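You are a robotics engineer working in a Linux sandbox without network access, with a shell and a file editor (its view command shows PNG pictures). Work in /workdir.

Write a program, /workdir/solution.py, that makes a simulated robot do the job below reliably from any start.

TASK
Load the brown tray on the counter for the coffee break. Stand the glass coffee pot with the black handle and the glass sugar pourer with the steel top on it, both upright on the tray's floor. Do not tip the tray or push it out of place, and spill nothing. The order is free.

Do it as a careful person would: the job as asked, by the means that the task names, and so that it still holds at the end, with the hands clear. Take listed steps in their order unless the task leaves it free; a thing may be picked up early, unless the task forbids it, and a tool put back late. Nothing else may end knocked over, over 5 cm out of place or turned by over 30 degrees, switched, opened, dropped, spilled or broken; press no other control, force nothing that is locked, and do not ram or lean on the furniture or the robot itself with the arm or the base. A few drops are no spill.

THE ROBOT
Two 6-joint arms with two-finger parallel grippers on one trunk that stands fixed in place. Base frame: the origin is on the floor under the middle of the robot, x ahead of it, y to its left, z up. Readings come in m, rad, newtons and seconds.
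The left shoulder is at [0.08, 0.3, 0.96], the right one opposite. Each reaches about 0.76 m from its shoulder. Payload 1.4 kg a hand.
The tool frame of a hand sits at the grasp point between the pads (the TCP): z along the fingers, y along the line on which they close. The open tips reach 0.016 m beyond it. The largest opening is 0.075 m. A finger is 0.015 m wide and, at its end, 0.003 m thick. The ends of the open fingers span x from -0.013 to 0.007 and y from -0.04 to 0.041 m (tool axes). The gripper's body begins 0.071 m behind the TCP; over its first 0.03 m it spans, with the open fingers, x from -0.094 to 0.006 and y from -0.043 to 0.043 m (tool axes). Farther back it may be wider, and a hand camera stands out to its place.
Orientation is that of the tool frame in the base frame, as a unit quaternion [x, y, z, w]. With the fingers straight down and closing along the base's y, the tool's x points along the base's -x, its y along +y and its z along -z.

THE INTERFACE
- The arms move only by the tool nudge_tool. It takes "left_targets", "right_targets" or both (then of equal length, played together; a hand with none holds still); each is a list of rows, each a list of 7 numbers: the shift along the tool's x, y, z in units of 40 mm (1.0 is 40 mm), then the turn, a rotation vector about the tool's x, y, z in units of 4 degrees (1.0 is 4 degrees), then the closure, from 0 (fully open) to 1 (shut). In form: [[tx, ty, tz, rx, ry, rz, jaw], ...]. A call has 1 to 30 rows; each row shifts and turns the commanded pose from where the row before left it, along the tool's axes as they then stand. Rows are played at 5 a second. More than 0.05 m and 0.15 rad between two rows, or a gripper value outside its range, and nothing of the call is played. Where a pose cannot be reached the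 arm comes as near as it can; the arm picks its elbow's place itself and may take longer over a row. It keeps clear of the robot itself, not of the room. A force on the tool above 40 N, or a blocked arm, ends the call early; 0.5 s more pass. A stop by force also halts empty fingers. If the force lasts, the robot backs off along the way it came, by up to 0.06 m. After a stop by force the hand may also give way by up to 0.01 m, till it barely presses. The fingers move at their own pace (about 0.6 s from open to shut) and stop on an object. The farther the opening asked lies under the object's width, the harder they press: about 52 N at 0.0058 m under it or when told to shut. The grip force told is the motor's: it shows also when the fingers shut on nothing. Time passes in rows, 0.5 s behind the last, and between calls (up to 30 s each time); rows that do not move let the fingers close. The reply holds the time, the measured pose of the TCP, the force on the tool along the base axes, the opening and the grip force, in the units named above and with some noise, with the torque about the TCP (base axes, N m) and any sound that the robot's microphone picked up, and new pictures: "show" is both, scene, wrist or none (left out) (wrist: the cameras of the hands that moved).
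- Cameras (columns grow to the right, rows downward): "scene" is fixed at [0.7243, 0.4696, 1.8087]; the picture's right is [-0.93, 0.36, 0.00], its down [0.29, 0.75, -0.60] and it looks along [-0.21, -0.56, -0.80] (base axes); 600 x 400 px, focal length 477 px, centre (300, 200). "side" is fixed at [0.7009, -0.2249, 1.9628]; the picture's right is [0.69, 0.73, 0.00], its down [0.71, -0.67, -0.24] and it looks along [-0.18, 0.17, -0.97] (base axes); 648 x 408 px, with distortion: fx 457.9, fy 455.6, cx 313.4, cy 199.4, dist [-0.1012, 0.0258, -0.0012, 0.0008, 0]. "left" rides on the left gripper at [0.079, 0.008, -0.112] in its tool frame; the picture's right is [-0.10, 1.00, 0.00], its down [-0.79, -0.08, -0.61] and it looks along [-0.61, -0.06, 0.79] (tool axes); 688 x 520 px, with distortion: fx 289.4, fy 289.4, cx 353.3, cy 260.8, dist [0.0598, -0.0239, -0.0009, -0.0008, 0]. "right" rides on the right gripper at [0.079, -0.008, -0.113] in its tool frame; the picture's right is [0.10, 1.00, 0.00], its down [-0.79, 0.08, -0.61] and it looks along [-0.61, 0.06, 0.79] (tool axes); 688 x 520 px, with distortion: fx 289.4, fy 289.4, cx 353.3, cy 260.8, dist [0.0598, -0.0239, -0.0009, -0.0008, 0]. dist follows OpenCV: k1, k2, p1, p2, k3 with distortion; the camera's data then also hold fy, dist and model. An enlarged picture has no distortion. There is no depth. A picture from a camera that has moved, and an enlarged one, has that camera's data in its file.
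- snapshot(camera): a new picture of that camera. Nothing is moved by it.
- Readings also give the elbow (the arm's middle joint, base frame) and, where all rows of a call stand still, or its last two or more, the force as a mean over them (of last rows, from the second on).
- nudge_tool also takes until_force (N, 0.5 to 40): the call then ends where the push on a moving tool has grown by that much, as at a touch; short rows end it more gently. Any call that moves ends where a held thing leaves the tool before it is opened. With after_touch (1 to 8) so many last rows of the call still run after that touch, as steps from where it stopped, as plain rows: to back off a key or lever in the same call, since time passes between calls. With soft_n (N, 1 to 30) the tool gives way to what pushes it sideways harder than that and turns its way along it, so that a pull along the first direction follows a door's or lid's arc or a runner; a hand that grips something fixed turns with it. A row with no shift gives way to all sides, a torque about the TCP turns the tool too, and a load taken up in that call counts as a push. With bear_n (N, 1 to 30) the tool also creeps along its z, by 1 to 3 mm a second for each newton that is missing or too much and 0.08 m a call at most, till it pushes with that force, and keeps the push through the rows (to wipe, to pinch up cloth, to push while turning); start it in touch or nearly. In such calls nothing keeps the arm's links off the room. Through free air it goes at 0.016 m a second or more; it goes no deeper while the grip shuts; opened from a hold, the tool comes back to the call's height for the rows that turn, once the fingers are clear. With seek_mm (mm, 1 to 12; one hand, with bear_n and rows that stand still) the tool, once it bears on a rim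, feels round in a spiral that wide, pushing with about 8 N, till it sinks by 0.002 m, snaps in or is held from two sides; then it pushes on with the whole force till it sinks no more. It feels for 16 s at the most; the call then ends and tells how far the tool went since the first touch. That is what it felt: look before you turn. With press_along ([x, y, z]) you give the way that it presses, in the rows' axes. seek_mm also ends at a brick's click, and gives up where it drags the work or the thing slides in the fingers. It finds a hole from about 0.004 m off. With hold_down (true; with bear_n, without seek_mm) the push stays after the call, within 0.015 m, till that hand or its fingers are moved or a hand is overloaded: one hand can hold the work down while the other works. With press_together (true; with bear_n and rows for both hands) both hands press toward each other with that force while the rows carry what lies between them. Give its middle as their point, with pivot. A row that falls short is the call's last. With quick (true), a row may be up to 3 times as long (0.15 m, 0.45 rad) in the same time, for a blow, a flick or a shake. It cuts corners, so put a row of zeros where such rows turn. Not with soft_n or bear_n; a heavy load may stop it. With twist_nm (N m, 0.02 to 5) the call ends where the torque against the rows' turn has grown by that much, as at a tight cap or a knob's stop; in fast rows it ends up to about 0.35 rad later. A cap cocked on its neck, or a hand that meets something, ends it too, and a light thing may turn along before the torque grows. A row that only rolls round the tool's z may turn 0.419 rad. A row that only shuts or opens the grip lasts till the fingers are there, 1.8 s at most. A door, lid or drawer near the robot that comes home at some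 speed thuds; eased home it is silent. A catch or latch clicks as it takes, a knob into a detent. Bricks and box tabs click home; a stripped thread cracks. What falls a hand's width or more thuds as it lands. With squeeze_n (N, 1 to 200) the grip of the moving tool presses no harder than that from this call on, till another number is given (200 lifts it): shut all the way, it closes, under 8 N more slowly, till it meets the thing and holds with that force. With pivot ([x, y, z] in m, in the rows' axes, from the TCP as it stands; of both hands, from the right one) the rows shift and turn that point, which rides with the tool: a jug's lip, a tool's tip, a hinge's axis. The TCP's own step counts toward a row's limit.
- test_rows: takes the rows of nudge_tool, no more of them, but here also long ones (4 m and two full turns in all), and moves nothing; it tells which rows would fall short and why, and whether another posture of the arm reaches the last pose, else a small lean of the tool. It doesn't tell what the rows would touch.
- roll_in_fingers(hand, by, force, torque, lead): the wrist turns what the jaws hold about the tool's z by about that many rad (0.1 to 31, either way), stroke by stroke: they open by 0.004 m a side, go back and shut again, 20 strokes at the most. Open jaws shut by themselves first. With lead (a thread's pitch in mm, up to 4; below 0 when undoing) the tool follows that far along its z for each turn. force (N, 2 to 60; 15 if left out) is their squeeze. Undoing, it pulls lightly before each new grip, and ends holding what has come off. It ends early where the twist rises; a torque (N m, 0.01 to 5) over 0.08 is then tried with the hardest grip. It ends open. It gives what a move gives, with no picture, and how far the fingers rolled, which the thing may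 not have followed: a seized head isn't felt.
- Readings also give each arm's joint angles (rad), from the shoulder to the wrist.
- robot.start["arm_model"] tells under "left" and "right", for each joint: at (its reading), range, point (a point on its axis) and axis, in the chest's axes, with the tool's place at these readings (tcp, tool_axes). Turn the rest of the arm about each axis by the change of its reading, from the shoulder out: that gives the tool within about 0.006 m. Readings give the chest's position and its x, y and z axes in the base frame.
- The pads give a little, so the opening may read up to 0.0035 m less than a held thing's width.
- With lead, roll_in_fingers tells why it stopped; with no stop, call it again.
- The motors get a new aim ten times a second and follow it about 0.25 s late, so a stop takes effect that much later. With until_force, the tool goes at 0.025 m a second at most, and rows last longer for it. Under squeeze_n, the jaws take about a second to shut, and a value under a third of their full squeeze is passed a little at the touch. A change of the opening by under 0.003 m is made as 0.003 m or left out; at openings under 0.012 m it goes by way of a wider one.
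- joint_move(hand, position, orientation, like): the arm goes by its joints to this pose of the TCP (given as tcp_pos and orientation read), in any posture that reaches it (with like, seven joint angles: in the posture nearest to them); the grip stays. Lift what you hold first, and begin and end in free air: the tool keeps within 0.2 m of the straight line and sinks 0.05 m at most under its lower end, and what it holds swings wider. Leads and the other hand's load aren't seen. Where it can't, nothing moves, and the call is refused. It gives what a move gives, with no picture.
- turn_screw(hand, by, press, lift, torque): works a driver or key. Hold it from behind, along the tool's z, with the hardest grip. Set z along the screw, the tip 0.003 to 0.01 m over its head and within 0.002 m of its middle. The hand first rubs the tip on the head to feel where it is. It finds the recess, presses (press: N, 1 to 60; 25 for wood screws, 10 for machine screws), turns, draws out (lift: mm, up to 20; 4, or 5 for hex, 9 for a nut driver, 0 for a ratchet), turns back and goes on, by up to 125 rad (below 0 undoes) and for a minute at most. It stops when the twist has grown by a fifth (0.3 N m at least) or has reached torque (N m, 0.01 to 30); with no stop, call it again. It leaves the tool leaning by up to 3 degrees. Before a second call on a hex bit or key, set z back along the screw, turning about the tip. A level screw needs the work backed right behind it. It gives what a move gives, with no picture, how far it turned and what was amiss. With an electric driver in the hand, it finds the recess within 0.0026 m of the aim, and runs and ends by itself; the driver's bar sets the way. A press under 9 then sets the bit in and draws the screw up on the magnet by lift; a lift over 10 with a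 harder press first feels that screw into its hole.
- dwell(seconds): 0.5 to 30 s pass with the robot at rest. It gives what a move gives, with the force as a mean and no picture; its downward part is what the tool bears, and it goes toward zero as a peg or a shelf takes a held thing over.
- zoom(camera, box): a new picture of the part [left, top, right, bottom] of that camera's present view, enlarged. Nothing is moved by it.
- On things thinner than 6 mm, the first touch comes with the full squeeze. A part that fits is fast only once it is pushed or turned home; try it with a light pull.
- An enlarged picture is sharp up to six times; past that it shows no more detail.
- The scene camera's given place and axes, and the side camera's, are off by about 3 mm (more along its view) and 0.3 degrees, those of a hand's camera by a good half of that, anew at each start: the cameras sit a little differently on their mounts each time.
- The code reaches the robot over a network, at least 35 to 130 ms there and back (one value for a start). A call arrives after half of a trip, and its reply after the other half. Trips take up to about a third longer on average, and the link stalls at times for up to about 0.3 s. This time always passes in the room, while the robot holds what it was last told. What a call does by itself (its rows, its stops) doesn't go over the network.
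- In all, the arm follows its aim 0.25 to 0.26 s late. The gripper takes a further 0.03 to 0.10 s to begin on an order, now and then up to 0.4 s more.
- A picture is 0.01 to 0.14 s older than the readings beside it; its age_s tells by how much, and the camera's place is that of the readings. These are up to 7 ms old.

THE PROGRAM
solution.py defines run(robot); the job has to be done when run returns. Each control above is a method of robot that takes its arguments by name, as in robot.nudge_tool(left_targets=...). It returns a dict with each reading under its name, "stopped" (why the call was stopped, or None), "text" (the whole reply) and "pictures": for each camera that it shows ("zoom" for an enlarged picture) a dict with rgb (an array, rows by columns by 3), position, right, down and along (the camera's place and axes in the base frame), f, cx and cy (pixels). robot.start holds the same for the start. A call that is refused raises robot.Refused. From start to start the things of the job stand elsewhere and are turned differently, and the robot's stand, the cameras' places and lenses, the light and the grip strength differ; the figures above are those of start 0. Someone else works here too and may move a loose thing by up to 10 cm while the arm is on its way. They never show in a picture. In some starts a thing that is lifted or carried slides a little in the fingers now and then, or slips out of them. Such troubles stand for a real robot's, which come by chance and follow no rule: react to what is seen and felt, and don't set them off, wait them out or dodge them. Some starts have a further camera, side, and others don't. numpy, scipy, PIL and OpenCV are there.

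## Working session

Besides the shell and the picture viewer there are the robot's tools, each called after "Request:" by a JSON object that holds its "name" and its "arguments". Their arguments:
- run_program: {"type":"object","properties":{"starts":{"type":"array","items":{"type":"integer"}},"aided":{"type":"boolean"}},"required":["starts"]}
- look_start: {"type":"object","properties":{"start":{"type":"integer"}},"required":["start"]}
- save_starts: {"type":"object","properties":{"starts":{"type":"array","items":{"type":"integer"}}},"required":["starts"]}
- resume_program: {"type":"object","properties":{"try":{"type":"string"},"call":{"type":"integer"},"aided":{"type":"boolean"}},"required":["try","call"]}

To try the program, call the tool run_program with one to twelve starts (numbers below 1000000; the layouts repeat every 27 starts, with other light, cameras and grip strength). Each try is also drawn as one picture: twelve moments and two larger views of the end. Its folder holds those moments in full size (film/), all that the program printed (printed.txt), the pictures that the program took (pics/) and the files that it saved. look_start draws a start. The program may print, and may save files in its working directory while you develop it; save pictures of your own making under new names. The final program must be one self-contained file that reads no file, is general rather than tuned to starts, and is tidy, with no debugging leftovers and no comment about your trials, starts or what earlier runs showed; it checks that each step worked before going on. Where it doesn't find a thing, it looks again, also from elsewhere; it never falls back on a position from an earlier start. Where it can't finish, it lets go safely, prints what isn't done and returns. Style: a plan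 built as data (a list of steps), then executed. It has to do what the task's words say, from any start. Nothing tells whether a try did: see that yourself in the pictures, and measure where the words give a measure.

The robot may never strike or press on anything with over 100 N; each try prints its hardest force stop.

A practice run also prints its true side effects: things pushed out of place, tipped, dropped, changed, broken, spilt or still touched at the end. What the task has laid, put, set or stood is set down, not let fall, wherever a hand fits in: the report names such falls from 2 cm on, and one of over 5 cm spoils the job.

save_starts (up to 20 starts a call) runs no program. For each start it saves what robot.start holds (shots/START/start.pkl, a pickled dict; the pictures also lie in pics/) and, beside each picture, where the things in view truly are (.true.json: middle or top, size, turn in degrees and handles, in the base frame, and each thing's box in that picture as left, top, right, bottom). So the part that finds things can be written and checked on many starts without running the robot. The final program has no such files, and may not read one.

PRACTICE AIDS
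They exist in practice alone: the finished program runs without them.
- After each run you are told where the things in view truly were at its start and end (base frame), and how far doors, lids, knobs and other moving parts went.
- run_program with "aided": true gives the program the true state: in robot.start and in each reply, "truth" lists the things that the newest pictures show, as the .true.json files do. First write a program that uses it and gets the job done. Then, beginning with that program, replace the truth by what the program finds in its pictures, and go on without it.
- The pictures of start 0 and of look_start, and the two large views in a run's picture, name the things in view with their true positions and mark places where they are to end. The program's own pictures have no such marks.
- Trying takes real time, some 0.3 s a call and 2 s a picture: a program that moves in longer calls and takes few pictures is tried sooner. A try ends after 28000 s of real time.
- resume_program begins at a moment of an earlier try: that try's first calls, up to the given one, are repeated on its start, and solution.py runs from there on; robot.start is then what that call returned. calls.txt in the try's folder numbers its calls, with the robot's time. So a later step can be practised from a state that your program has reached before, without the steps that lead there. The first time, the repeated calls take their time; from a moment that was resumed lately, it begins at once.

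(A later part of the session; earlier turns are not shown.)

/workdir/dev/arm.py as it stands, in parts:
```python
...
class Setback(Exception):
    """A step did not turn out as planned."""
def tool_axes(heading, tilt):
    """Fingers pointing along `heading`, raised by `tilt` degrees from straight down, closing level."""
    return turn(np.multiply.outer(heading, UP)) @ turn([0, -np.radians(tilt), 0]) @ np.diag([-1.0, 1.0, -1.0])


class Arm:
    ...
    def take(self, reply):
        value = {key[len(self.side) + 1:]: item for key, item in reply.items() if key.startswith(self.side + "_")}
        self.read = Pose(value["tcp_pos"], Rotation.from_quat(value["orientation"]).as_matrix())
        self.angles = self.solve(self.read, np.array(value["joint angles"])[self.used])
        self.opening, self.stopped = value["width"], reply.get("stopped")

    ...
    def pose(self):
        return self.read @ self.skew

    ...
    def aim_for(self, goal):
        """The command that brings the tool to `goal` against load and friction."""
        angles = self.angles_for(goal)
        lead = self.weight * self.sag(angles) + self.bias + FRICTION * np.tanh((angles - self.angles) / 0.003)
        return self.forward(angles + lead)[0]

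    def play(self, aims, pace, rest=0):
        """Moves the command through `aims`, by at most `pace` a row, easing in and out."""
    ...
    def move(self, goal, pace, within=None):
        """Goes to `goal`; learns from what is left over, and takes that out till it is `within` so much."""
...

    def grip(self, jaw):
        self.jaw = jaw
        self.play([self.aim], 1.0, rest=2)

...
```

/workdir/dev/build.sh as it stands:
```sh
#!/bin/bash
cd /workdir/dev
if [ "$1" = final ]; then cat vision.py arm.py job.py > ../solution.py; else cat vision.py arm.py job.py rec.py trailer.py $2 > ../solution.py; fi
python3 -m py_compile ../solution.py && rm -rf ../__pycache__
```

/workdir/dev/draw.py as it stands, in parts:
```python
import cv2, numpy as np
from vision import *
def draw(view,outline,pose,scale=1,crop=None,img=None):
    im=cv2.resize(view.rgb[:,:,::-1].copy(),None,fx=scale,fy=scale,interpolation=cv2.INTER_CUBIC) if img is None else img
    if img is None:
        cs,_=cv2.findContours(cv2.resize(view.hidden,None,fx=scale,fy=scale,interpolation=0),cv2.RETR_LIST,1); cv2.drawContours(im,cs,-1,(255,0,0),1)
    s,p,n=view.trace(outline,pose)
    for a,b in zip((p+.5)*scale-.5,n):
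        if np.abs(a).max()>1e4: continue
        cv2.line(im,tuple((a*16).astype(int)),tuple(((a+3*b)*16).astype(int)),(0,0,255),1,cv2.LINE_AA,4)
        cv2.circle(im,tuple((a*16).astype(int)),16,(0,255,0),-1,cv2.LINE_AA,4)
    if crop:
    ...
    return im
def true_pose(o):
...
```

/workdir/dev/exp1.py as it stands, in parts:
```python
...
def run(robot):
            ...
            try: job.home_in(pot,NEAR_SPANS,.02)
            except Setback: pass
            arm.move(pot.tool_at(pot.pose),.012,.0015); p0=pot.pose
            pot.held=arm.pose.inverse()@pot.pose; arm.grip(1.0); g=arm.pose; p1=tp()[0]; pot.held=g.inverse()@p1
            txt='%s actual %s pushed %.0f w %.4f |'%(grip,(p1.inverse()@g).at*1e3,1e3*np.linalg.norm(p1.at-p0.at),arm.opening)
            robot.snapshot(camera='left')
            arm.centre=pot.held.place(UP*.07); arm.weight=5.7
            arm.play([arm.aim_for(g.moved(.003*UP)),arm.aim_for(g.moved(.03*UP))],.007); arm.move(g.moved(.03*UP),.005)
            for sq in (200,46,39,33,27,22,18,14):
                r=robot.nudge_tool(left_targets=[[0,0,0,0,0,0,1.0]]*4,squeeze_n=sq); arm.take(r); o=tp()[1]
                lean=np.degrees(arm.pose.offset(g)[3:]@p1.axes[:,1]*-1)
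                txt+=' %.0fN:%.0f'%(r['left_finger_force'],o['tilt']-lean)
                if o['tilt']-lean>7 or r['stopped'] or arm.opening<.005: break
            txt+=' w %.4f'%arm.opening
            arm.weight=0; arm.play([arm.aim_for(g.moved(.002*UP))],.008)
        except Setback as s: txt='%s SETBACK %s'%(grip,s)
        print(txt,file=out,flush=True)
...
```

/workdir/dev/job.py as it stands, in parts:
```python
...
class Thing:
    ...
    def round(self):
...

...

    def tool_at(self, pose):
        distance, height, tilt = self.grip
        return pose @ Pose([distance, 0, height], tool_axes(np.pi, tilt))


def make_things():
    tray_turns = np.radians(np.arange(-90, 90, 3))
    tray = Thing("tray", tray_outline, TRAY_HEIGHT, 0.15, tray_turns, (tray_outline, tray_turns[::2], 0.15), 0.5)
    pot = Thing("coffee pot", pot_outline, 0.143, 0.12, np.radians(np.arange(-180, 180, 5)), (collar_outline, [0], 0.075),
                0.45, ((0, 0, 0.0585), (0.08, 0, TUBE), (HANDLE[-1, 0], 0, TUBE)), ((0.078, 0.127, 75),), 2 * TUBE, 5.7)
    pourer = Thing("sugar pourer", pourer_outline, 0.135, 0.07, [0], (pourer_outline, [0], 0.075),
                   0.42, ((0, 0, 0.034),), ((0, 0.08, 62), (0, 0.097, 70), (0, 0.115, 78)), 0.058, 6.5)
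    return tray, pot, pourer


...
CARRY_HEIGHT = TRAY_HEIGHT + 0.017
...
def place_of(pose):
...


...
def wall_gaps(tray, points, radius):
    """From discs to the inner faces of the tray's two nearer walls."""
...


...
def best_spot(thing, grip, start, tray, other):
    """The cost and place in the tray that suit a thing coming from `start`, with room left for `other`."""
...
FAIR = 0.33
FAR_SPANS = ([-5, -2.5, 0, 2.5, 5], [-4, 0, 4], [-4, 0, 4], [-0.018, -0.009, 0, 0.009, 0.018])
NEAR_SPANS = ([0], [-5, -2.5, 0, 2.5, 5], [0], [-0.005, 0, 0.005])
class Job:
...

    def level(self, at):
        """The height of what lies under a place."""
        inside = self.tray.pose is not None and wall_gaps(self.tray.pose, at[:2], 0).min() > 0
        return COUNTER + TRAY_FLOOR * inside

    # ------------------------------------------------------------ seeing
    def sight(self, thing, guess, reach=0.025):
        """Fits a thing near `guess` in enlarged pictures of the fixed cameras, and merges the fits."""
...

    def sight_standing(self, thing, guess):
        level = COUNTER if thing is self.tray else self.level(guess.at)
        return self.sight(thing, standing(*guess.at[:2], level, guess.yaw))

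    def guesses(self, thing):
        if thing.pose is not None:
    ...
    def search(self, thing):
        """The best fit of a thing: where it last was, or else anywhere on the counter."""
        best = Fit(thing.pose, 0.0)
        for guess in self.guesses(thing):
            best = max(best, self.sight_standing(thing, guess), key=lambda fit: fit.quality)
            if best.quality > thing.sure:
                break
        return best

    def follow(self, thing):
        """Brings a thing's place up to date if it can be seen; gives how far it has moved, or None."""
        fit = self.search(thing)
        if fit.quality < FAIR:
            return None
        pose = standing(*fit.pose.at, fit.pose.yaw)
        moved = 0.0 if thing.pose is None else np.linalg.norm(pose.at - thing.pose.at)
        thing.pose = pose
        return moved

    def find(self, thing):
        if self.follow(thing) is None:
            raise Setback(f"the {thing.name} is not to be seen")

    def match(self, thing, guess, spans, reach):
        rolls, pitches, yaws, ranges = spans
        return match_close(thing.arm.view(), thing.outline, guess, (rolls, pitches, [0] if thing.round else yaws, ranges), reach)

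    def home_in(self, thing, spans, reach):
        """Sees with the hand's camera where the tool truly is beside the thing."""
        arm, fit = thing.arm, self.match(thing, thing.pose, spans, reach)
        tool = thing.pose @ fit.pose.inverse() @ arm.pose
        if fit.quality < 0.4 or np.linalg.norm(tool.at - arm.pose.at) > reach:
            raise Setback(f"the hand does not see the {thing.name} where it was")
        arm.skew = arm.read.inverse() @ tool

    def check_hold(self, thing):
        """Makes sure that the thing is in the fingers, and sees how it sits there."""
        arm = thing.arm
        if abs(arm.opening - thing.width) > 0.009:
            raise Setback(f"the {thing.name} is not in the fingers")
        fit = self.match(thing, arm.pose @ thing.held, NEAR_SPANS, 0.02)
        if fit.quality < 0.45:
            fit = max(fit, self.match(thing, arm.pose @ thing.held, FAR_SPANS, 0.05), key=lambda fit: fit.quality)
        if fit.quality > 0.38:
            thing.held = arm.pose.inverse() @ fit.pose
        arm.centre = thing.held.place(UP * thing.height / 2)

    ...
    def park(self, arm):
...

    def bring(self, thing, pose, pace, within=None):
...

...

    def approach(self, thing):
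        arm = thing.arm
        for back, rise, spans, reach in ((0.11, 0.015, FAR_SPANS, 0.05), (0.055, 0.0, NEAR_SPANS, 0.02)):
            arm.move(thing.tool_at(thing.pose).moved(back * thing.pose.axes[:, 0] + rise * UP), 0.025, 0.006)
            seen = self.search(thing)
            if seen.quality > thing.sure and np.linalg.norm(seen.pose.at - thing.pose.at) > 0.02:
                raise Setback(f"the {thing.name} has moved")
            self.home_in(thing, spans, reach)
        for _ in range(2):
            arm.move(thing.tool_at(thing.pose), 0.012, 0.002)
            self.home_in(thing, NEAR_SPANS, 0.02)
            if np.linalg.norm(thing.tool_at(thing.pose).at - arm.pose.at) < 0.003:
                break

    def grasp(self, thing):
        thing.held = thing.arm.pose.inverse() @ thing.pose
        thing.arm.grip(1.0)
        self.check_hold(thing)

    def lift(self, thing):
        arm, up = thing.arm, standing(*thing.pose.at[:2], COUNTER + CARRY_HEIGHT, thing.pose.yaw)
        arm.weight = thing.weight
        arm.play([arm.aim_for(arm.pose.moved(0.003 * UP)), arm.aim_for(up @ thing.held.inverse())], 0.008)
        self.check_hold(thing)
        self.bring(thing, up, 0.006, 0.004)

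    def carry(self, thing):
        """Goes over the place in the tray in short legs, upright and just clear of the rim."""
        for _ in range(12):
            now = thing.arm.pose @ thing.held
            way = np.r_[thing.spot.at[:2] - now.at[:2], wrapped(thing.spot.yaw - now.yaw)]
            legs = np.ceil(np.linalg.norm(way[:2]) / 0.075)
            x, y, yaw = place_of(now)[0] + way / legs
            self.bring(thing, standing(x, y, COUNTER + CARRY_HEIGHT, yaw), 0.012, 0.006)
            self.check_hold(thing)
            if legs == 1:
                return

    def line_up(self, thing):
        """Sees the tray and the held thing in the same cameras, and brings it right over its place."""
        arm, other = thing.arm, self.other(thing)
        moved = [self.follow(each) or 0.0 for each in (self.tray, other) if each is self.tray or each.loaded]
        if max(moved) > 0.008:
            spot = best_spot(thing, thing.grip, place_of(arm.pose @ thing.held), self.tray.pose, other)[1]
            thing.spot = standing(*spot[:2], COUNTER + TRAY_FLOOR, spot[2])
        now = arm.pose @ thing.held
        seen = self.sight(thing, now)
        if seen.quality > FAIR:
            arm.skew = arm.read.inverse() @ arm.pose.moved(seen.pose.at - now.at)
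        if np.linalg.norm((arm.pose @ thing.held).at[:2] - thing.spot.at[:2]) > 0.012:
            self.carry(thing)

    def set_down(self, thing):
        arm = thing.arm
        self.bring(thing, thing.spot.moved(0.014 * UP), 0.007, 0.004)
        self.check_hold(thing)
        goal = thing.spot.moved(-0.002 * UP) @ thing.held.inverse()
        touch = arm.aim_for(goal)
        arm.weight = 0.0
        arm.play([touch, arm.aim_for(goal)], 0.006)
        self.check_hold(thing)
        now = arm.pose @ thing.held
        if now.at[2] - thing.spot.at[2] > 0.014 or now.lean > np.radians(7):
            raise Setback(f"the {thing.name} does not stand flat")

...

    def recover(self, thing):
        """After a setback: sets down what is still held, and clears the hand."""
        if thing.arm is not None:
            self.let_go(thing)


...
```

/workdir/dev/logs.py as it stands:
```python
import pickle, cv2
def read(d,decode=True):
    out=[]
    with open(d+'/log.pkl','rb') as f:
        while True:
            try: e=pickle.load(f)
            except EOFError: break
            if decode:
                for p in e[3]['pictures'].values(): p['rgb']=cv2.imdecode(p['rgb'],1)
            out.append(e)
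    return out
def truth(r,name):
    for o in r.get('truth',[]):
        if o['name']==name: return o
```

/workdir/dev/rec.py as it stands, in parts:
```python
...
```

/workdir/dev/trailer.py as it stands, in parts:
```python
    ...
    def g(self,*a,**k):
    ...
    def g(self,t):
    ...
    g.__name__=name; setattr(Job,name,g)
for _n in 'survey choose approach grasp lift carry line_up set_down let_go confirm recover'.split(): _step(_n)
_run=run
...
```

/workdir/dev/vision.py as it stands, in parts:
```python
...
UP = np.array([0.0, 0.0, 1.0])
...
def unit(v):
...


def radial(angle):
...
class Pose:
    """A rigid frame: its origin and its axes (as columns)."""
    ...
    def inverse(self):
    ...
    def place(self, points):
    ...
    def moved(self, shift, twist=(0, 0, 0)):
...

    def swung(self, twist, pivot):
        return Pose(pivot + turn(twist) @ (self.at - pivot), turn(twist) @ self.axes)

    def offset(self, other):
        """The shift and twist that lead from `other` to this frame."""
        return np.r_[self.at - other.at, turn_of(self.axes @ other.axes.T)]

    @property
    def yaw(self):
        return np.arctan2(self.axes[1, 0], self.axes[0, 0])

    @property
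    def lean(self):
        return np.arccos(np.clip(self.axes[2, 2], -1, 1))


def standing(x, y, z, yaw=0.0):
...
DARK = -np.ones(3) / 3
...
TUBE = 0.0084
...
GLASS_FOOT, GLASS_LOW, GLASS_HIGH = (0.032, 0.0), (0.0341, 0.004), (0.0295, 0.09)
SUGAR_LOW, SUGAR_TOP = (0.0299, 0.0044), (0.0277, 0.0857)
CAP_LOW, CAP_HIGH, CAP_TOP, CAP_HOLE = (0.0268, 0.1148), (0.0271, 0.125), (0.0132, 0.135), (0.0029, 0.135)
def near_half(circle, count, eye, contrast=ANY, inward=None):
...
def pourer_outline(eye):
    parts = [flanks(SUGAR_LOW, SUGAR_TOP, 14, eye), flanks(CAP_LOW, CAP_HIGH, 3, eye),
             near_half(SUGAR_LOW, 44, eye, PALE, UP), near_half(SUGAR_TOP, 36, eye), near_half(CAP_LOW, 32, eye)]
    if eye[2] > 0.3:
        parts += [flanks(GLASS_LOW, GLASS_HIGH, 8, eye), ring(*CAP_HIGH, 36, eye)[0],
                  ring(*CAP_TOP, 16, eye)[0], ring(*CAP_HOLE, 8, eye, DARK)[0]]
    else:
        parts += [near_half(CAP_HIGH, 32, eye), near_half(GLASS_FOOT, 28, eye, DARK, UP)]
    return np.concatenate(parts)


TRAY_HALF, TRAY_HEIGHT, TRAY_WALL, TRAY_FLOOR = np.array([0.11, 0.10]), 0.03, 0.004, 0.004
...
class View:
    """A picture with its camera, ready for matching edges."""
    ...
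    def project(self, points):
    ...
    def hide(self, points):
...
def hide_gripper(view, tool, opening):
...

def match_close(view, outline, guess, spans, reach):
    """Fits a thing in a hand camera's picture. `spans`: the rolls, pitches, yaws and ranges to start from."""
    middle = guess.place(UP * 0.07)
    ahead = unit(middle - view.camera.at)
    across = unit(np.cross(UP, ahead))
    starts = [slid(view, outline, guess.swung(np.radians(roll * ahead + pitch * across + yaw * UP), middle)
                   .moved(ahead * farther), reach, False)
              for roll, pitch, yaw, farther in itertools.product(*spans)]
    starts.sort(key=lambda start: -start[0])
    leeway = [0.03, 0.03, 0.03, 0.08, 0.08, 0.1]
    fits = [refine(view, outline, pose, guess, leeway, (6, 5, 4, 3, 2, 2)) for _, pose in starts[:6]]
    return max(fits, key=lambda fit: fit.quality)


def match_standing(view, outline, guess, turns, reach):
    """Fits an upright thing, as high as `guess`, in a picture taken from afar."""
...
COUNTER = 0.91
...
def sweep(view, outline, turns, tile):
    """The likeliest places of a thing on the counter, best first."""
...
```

Request:
{"name": "run_program", "arguments": {"starts": [5], "aided": true}}

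```text
start 5: the program ran to its end; ended at 274 s after 201 calls; force stops 0; side effects: none; picture: runs/013_start5/film.png
truly, at the start (base frame, m): glass carafe middle [0.602, 0.14, 0.982], turned 180.0 degrees; fruit tray middle [0.616, -0.094, 0.925], turned -7.0 degrees; sugar pourer middle [0.564, -0.356, 0.977], turned -140.0 degrees; dishwasher start key middle [0.474, -0.156, 0.826], slid to -0.0 (shut 0.0, open 0.002); dishwasher cancel key middle [0.474, -0.086, 0.826], slid to -0.0 (shut 0.0, open 0.002)
truly, at the end (base frame, m): glass carafe middle [0.579, 0.152, 0.982], turned 177.0 degrees; fruit tray middle [0.616, -0.094, 0.925], turned -7.0 degrees; sugar pourer middle [0.564, -0.356, 0.977], turned -140.0 degrees; dishwasher start key middle [0.474, -0.156, 0.826], slid to -0.0 (shut 0.0, open 0.002); dishwasher cancel key middle [0.474, -0.086, 0.826], slid to -0.0 (shut 0.0, open 0.002); carafe brewer lid middle [0.905, 0.088, 1.215], turned to -0.0 degrees (shut 0.0, open 75.0); carafe brewer sixteen oz key middle [0.912, 0.087, 1.231], slid to -0.0 (shut 0.0, open 0.002); carafe brewer middle [0.962, 0.087, 1.055], turned -90.0 degrees; carafe brewer twenty-two oz key middle [0.912, 0.055, 1.231], slid to -0.0 (shut 0.0, open 0.002)
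truly, parts that move: dishwasher start key slides from 0 (shut) to 2 (open) mm: -0 at the start, -0 to -0 on the way, -0 at the end; dishwasher cancel key slides from 0 (shut) to 2 (open) mm: -0 at the start, -0 to -0 on the way, -0 at the end; carafe brewer lid turns from 0 (shut) to 75 (open) degrees: -0 at the start, -0 to -0 on the way, -0 at the end; carafe brewer sixteen oz key slides from 0 (shut) to 2 (open) mm: -0 at the start, -0 to -0 on the way, -0 at the end; carafe brewer twenty-two oz key slides from 0 (shut) to 2 (open) mm: -0 at the start, -0 to -0 on the way, -0 at the end; pod brewer six oz key slides from 0 (shut) to 2 (open) mm: -0 at the start, -0 to -0 on the way, -0 at the end; pod brewer lid turns from 0 (shut) to 75 (open) degrees: -0 at the start, -0 to -0 on the way, -0 at the end; pod brewer eight oz key slides from 0 (shut) to 2 (open) mm: -0 at the start, -0 to -0 on the way, -0 at the end
```

```bash
cat /workdir/runs/013_start5/res.txt
```

```text
(0.08, 0.125, 70) actual [ 78.6   3.8 126. ] pushed 2 w 0.0171 | 54N:5 54N:5 34N:16 w 0.0174
(0.078, 0.127, 75) actual [ 77.6   4.6 126.5] pushed 1 w 0.0171 | 54N:5 54N:5 34N:15 w 0.0174
(0.072, 0.124, 70) actual [ 71.6   2.4 123.5] pushed 1 w 0.0174 | 54N:12 w 0.0174
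(0.067, 0.122, 65) actual [ 67.7   3.2 121.5] pushed 2 w 0.0171 | 54N:4 54N:4 34N:10 w 0.0174
(0.068, 0.112, 65) actual [ 68.4   4.4 111. ] pushed 2 w 0.0162 | 54N:0 54N:0 33N:0 33N:0 28N:0 22N:0 22N:0 17N:0 w 0.0165
(0.068, 0.12, 80) actual [ 67.2   3.3 119.9] pushed 1 w 0.0171 | 54N:2 54N:2 33N:3 34N:3 28N:3 22N:3 21N:3 17N:3 w 0.0174
(0.076, 0.116, 75) actual [ 75.8   2.1 115.8] pushed 1 w 0.0165 | 54N:18 w 0.0165
(0.075, 0.105, 75) actual [ 74.3   2.7 105.2] pushed 0 w 0.0157 | 54N:9 w 0.0157
(0.086, 0.116, 60) actual [ 85.4   2.6 116.3] pushed 0 w 0.0168 | 54N:18 w 0.0165
(0.066, 0.13, 60) actual [ 67.   -0.  128.5] pushed 1 w 0.0174 | 54N:2 54N:2 33N:14 w 0.0177
```

```bash
cd /workdir/dev; sed -i 's/^GRIPS=.*/GRIPS=[(.068,.112,72),(.068,.112,78),(.068,.106,72),(.068,.100,72),(.072,.110,72),(.064,.110,72),(.068,.117,72),(.068,.106,64),(.064,.117,64),(.072,.112,64),(.070,.106,80)]/; s/for sq in (200,46,39,33,27,22,18,14)/for sq in (200,33,22,17,12,8)/' exp1.py; ./build.sh dev exp1.py
```

```text
(no output)
```

Request:
{"name": "run_program", "arguments": {"starts": [5], "aided": true}}

```text
start 5: the program ran to its end; ended at 329 s after 235 calls; force stops 0; side effects: none; picture: runs/014_start5/film.png
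truly, at the start (base frame, m): glass carafe middle [0.602, 0.14, 0.982], turned 180.0 degrees; fruit tray middle [0.616, -0.094, 0.925], turned -7.0 degrees; sugar pourer middle [0.564, -0.356, 0.977], turned -140.0 degrees; dishwasher start key middle [0.474, -0.156, 0.826], slid to -0.0 (shut 0.0, open 0.002); dishwasher cancel key middle [0.474, -0.086, 0.826], slid to -0.0 (shut 0.0, open 0.002)
truly, at the end (base frame, m): glass carafe middle [0.596, 0.168, 0.982], turned 176.0 degrees; fruit tray middle [0.616, -0.094, 0.925], turned -7.0 degrees; sugar pourer middle [0.564, -0.356, 0.977], turned -140.0 degrees; dishwasher start key middle [0.474, -0.156, 0.826], slid to -0.0 (shut 0.0, open 0.002); dishwasher cancel key middle [0.474, -0.086, 0.826], slid to -0.0 (shut 0.0, open 0.002); carafe brewer lid middle [0.905, 0.088, 1.215], turned to -0.0 degrees (shut 0.0, open 75.0); carafe brewer middle [0.962, 0.087, 1.055], turned -90.0 degrees; carafe brewer sixteen oz key middle [0.912, 0.087, 1.231], slid to -0.0 (shut 0.0, open 0.002); carafe brewer twenty-two oz key middle [0.912, 0.055, 1.231], slid to -0.0 (shut 0.0, open 0.002)
truly, parts that move: dishwasher start key slides from 0 (shut) to 2 (open) mm: -0 at the start, -0 to -0 on the way, -0 at the end; dishwasher cancel key slides from 0 (shut) to 2 (open) mm: -0 at the start, -0 to -0 on the way, -0 at the end; carafe brewer lid turns from 0 (shut) to 75 (open) degrees: -0 at the start, -0 to -0 on the way, -0 at the end; carafe brewer sixteen oz key slides from 0 (shut) to 2 (open) mm: -0 at the start, -0 to -0 on the way, -0 at the end; carafe brewer twenty-two oz key slides from 0 (shut) to 2 (open) mm: -0 at the start, -0 to -0 on the way, -0 at the end; pod brewer six oz key slides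 from 0 (shut) to 2 (open) mm: -0 at the start, -0 to -0 on the way, -0 at the end; pod brewer lid turns from 0 (shut) to 75 (open) degrees: -0 at the start, -0 to -0 on the way, -0 at the end; pod brewer eight oz key slides from 0 (shut) to 2 (open) mm: -0 at the start, -0 to -0 on the way, -0 at the end
```

```bash
cat /workdir/runs/014_start5/res.txt; grep -E "GRIP|match" /workdir/runs/014_start5/diag.txt | cut -c1-70 | awk '/GRIP/{printf "\n%s",$0;next}{printf " %s",$3}'
```

```text
(0.068, 0.112, 72) actual [ 67.1   3.1 110.2] pushed 2 w 0.0159 | 54N:0 33N:0 23N:0 17N:0 12N:0 12N:0 w 0.0165
(0.068, 0.112, 78) actual [ 68.    2.5 111.6] pushed 0 w 0.0162 | 54N:2 34N:3 23N:3 17N:3 12N:3 12N:3 w 0.0168
(0.068, 0.106, 72) actual [ 68.5   3.2 105.6] pushed 2 w 0.0157 | 54N:2 32N:2 22N:2 17N:1 12N:1 11N:1 w 0.0162
(0.068, 0.1, 72) actual [ 72.    5.1 102.1] pushed 4 w 0.0154 | 54N:0 33N:0 23N:0 17N:0 11N:0 12N:0 w 0.0159
(0.072, 0.11, 72) actual [ 72.6   2.6 109.8] pushed 2 w 0.0159 | 53N:8 w 0.0159
(0.064, 0.11, 72) actual [ 70.    3.7 109.7] pushed 6 w 0.0159 | 54N:0 33N:0 23N:0 17N:0 12N:0 12N:0 w 0.0165
(0.068, 0.117, 72) actual [ 67.9   4.  114.8] pushed 1 w 0.0165 | 54N:5 34N:5 23N:5 17N:5 12N:5 12N:5 w 0.0171
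(0.068, 0.106, 64) actual [ 69.8   2.5 106.7] pushed 3 w 0.0157 | 54N:2 33N:2 22N:2 17N:2 12N:2 11N:2 w 0.0162
(0.064, 0.117, 64) actual [ 67.    3.3 115.9] pushed 4 w 0.0168 | 54N:0 34N:0 22N:1 16N:1 12N:1 12N:1 w 0.0174
(0.072, 0.112, 64) actual [ 71.6   1.4 111.4] pushed 2 w 0.0159 | 54N:10 w 0.0159
(0.07, 0.106, 80) actual [ 68.9   0.3 106. ] pushed 0 w 0.0157 | 54N:1 34N:1 23N:1 17N:1 12N:1 12N:1 w 0.0165

GRIP (0.068, 0.112, 72) 0.74 0.69 0.68 0.61 0.59
GRIP (0.068, 0.112, 78) 0.61 0.53 0.49
GRIP (0.068, 0.106, 72) 0.65 0.58 0.62
GRIP (0.068, 0.1, 72) 0.63 0.59 0.62
GRIP (0.072, 0.11, 72) 0.68 0.59 0.63
GRIP (0.064, 0.11, 72) 0.66 0.58 0.59
GRIP (0.068, 0.117, 72) 0.69 0.62 0.57
GRIP (0.068, 0.106, 64) 0.72 0.69 0.71
GRIP (0.064, 0.117, 64) 0.68 0.71 0.76
GRIP (0.072, 0.112, 64) 0.70 0.68 0.74
GRIP (0.07, 0.106, 80) 0.63 0.48 0.46
```

```bash
cd /workdir; cat > /tmp/v.py <<'E'
import sys; sys.path.insert(0,'/workdir/dev')
import logs
exec(''.join(open('/workdir/dev/'+f).read() for f in ('vision.py','arm.py','job.py')))
from draw import true_pose
np.set_printoptions(precision=1,suppress=True,linewidth=200)
for s in (0,1,4,7,15,19):
    L=logs.read(f'/workdir/runs/007_start{s}')
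    r=[e[3] for e in L if e[0]=='sugar pourer' and e[1]=='nudge_tool'][-1]
    v=View(r['pictures']['right'],1.2); t=true_pose(logs.truth(r,'sugar pourer'))
    hide_gripper(v,Pose(r['right_tcp_pos'],Rotation.from_quat(r['right_orientation']).as_matrix()),.075)
    f=match_close(v,pourer_outline,t,(FAR_SPANS[0],FAR_SPANS[1],[0],FAR_SPANS[3]),.05)
    e=f.pose.inverse().place(v.camera.at); a=np.arctan2(e[1],e[0])+np.linspace(-.7,.7,30); z=np.arange(.066,.092,.0002)
    P=radial(a)[None]*np.interp(z,[.0044,.0857],[.0299,.0277])[:,None,None]+z[:,None,None]*UP
    m=v.project(f.pose.place(P)).astype(np.float32); g=cv2.remap(v.rgb.mean(2).astype(np.float32),m[...,0],m[...,1],cv2.INTER_CUBIC).mean(1)
    k=g[:70].argmin(); d=np.abs(np.diff(g[75:])).argmax()+75
    print(s,'q %.2f'%f.quality,'line z %.4f depth %.0f of %.0f'%(z[k],np.median(g[:70])-g[k],np.median(g[:70])),'top %.4f'%z[d],'step',g[d-8].round(),g[min(d+8,len(g)-1)].round())
E
python3 /tmp/v.py
```

```text
0 q 0.66 line z 0.0732 depth 78 of 179 top 0.0856 step 182.0 118.0
1 q 0.70 line z 0.0730 depth 75 of 173 top 0.0856 step 178.0 52.0
4 q 0.59 line z 0.0730 depth 25 of 147 top 0.0856 step 153.0 127.0
7 q 0.59 line z 0.0730 depth 60 of 186 top 0.0856 step 192.0 110.0
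15 q 0.64 line z 0.0730 depth 66 of 142 top 0.0856 step 143.0 63.0
19 q 0.69 line z 0.0730 depth 73 of 131 top 0.0856 step 133.0 71.0
```

```bash
cd /workdir/dev; python3 - <<'E'
s=open('vision.py').read()
s=s.replace("SUGAR_LOW, SUGAR_TOP = (0.0299, 0.0044), (0.0277, 0.0857)","SUGAR_LOW, SUGAR_SEAM, SUGAR_TOP = (0.0299, 0.0044), (0.028, 0.073), (0.0277, 0.0857)")
s=s.replace("""        parts += [near_half(CAP_HIGH, 32, eye), near_half(GLASS_FOOT, 28, eye, DARK, UP)]
""","""        parts += [near_half(CAP_HIGH, 32, eye), near_half(GLASS_FOOT, 28, eye, DARK, UP)]
        parts += [near_half((SUGAR_SEAM[0], SUGAR_SEAM[1] - 0.0007 * way), 24, eye, DARK, way * UP) for way in (1, -1)]
""")
s=s.replace('''def match_close(''','''def hide_walls(view, tray, behind):
    """Hides those of the tray's walls that stand between the camera and the point `behind`."""
    corners = np.array([[1, 1], [1, -1], [-1, -1], [-1, 1]]) * TRAY_HALF
    ends = tray.inverse().place([view.camera.at, behind])[:, :2]
    for first, second in zip(corners, np.roll(corners, 1, axis=0)):
        out = (first + second) / 2
        if np.prod(ends @ out - out @ out) < 0:
            wall = tray.place([[*xy, z] for xy in np.linspace(first, second, 12) for z in (0, TRAY_HEIGHT + 0.004)])
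            ahead = unit(wall - view.camera.at) @ view.camera.axes[:, 2] > 0.5
            if ahead.any():
                view.hide(wall[ahead])


def match_close(''')
open('vision.py','w').write(s)

s=open('arm.py').read()
s=s.replace('''    def grip(self, jaw):''','''    def place_aim(self, goal):
        """Sets the command outright, for after a stop has left it somewhere unknown."""
        self.aim = self.aim_for(goal)
        like = np.zeros(len(self.used))
        like[self.used] = self.angles
        self.take(self.robot.joint_move(hand=self.side, position=self.aim.at.tolist(), like=like.tolist(),
                                        orientation=Rotation.from_matrix(self.aim.axes).as_quat().tolist()))

    def grip(self, jaw):''')
open('arm.py','w').write(s)

s=open('job.py').read()
s=s.replace("((0.078, 0.127, 75),), 2 * TUBE, 5.7)","((0.065, 0.107, 72), (0.065, 0.11, 79)), 0.016, 5.6)")
a=s.index("    def follow(self"); b=s.index("    def match(self")
s=s[:a]+'''    def follow(self, thing):
        """Brings a thing's place up to date if it can be seen; gives how far it has moved, or None."""
        fit, before = self.search(thing), thing.pose
        if fit.quality < FAIR:
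            return None
        thing.pose = standing(*fit.pose.at, fit.pose.yaw)
        step = thing.pose.offset(before or thing.pose)
        return np.linalg.norm(step[:3]) + thing.size * abs(step[5])

    def find(self, thing):
        """Finds a thing in the fixed cameras or else, with the hands held elsewhere, in theirs too."""
        if self.follow(thing) is not None:
            return
        fits = []
        for arm in self.arms:
            arm.move(Pose([0.4, 0.55 * arm.points[0, 1], COUNTER + 0.22], tool_axes(0.0, 25)), 0.03)
            view = arm.view()
            fits += [match_standing(view, thing.outline, self.upright(thing, guess), thing.turns, 0.03)
                     for guess in sweep(view, *thing.sweep)[:3]]
            best = max(fits, key=lambda fit: fit.quality)
            thing.pose = self.upright(thing, best.pose)
            found = self.follow(thing) is not None or best.quality > thing.sure
            self.park(arm)
            if found:
                return
        raise Setback(f"the {thing.name} is not to be seen")

'''+s[b:]
s=s.replace('''    def level(self, at):
        """The height of what lies under a place."""
        inside = self.tray.pose is not None and wall_gaps(self.tray.pose, at[:2], 0).min() > 0
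        return COUNTER + TRAY_FLOOR * inside
''','''    def upright(self, thing, pose):
        """A thing stood up at the place of `pose`, on whatever lies under it."""
        inside = thing is not self.tray and wall_gaps(self.tray.pose, pose.at[:2], 0).min() > 0
        return standing(*pose.at[:2], COUNTER + TRAY_FLOOR * inside, pose.yaw)
''')
s=s.replace('''    def sight_standing(self, thing, guess):
        level = COUNTER if thing is self.tray else self.level(guess.at)
        return self.sight(thing, standing(*guess.at[:2], level, guess.yaw))

''','').replace("self.sight_standing(thing, guess)","self.sight(thing, self.upright(thing, guess))")
s=s.replace('''        return match_close(thing.arm.view(), thing.outline,''','''        view = thing.arm.view()
        hide_walls(view, self.tray.pose, guess.at)
        return match_close(view, thing.outline,''')
s=s.replace('''        if abs(arm.opening - thing.width) > 0.009:
''','''        if not thing.in_hand:
''').replace('''    def tool_at(self''','''    @property
    def in_hand(self):
        return self.held is not None and abs(self.arm.opening - self.width) < 0.009

    def tool_at(self''')
s=s.replace("if fit.quality > 0.38:","if fit.quality > FAIR:").replace("        if fit.quality < 0.45:\n","        if fit.quality < 0.42:\n")
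a=s.index("    def approach(self"); b=s.index("    def grasp(self")
s=s[:a]+'''    def approach(self, thing):
        """Comes up to the thing in stages, seeing at each that it still stands there."""
        arm = thing.arm
        for back, rise, spans, reach in ((0.11, 0.015, FAR_SPANS, 0.06), (0.06, 0.0, NEAR_SPANS, 0.02)):
            arm.move(thing.tool_at(thing.pose).moved(back * thing.pose.axes[:, 0] + rise * UP), 0.025, 0.006)
            seen = self.search(thing)
            if seen.quality > thing.sure and np.linalg.norm(seen.pose.at - thing.pose.at) > 0.02:
                raise Setback(f"the {thing.name} has moved")
            self.home_in(thing, spans, reach)
        for back in (0.032, 0.014, 0.0, 0.0):
            arm.move(thing.tool_at(thing.pose).moved(back * thing.pose.axes[:, 0]), 0.012, 0.002)
            self.home_in(thing, NEAR_SPANS, 0.02)
            if np.linalg.norm(thing.tool_at(thing.pose).at - arm.pose.at) < 0.003:
                return

'''+s[b:]
a=s.index("    def lift(self"); b=s.index("    def carry(self")
s=s[:a]+'''    def lift(self, thing):
        arm, now = thing.arm, thing.arm.pose @ thing.held
        up = standing(*now.at[:2], COUNTER + CARRY_HEIGHT, now.yaw)
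        arm.weight = thing.weight
        if arm.stopped:
            arm.place_aim(arm.pose)
        arm.play([arm.aim_for(arm.pose.moved(0.003 * UP)), arm.aim_for(up @ thing.held.inverse())], 0.008)
        self.check_hold(thing)
        self.bring(thing, up, 0.006, 0.004)

'''+s[b:]
a=s.index("    def line_up(self"); b=s.index("    def set_down(self")
s=s[:a]+'''    def line_up(self, thing):
        """Sees the tray and the held thing in the same cameras, and brings it right over its place."""
        arm, other = thing.arm, self.other(thing)
        for _ in range(3):
            now = arm.pose @ thing.held
            if max(self.follow(each) or 0.0 for each in (self.tray, other)) > 0.008:
                spot = best_spot(thing, thing.grip, place_of(now), self.tray.pose, other)[1]
                thing.spot = standing(*spot[:2], COUNTER + TRAY_FLOOR, spot[2])
            seen = self.sight(thing, now)
            if seen.quality > FAIR:
                arm.skew = arm.read.inverse() @ arm.pose.moved(seen.pose.at - now.at)
            if np.linalg.norm((arm.pose @ thing.held).at[:2] - thing.spot.at[:2]) < 0.012:
                return
            self.carry(thing)
        raise Setback(f"the {thing.name} does not come over its place")

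'''+s[b:]
s=s.replace('''        self.bring(thing, thing.spot.moved(0.014 * UP), 0.007, 0.004)
        self.check_hold(thing)
''','''        self.bring(thing, standing(*thing.spot.at[:2], COUNTER + CARRY_HEIGHT - 0.006, thing.spot.yaw), 0.007, 0.004)
        self.bring(thing, thing.spot.moved(0.013 * UP), 0.007, 0.004)
        self.check_hold(thing)
''')
a=s.index("    def recover(self"); 
s=s[:a]+'''    def put_back(self, thing):
        """Stands what is still in the fingers where it was taken from."""
        thing.spot = thing.pose
        for action in (self.lift, self.carry, self.set_down):
            action(thing)


# ---------------------------------------------------------------- the plan

Step = namedtuple("Step", "action thing")
SETBACKS = 12


def make_plan(job):
    plan = [Step(job.raise_hands, None), Step(job.survey, None)]
    for thing in job.things:
        plan += [Step(action, thing) for action in (job.choose, job.approach, job.grasp, job.lift, job.carry,
                                                    job.line_up, job.set_down, job.let_go, job.confirm)]
    return plan


def after_setback(job, plan, thing):
    """The steps that are left: on from the lift if the thing is still held, else from a new look at the counter."""
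    if thing is not None and thing.in_hand:
        return plan[plan.index(Step(job.lift, thing)):]
    return ([] if thing is None else [Step(job.let_go, thing)]) + plan[1:]


def execute(job, steps):
    """Does the steps; gives the one that met a setback, if any did."""
    for step in steps:
        try:
            if step.thing is None or not step.thing.loaded:
                step.action(step.thing)
        except (Setback, job.robot.Refused) as setback:
            print(f"{step.action.__name__}: {setback}")
            return step
    return None


def run(robot):
    job = Job(robot)
    steps = plan = make_plan(job)
    for _ in range(SETBACKS):
        failed = execute(job, steps)
        if failed is None and all(thing.loaded for thing in job.things):
            print("Both things stand on the tray.")
            return
        steps = after_setback(job, plan, failed and failed.thing)
    if failed and failed.thing:
        if failed.thing.in_hand:
            execute(job, [Step(job.put_back, failed.thing)])
        execute(job, [Step(job.let_go, failed.thing)])
    print("Not on the tray:", ", ".join(thing.name for thing in job.things if not thing.loaded))
'''
open('job.py','w').write(s)
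t=open('trailer.py').read().replace(" confirm recover'"," confirm put_back'")
open('trailer.py','w').write(t)
E
python3 t5.py; ./build.sh dev
```

```text
0  | (0.065, 0.107, 72) wall 13 head -12 spare 15 elbow 0.72 | (0, 0.08, 62) wall 16 head 31 spare 46 elbow 1.09 gap 19 0.5s
1  | (0.065, 0.107, 72) wall 16 head -38 spare 67 elbow 1.27 | (0, 0.08, 62) wall 13 head 25 spare 106 elbow 1.54 gap 20 1.2s
4  | (0.065, 0.11, 79) wall 10 head -27 spare 9 elbow 0.61 | (0, 0.08, 62) wall 13 head 8 spare 120 elbow 1.63 gap 12 0.3s
5  | (0.065, 0.107, 72) wall 16 head -28 spare 55 elbow 1.17 | (0, 0.08, 62) wall 16 head 20 spare 127 elbow 1.68 gap 18 1.1s
7  | (0.065, 0.107, 72) wall 16 head -25 spare 103 elbow 1.53 | (0, 0.08, 62) wall 16 head 31 spare 73 elbow 1.31 gap 18 0.8s
10  | (0.065, 0.107, 72) wall 16 head -14 spare 53 elbow 1.15 | (0, 0.08, 62) wall 16 head 21 spare 124 elbow 1.66 gap 18 1.1s
14  | (0.065, 0.107, 72) wall 13 head -20 spare 127 elbow 1.67 | (0, 0.08, 62) wall 16 head 31 spare 87 elbow 1.42 gap 18 0.9s
19  | (0.065, 0.107, 72) wall 16 head -7 spare 91 elbow 1.45 | (0, 0.08, 62) wall 16 head 34 spare 60 elbow 1.21 gap 16 0.9s
24  | (0.065, 0.107, 72) wall 16 head -32 spare 56 elbow 1.19 | (0, 0.08, 62) wall 16 head 23 spare 99 elbow 1.50 gap 18 1.1s
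25  | (0.065, 0.107, 72) wall 13 head -11 spare 55 elbow 1.17 | (0, 0.097, 70) wall 16 head 29 spare 96 elbow 1.48 gap 18 0.9s
```

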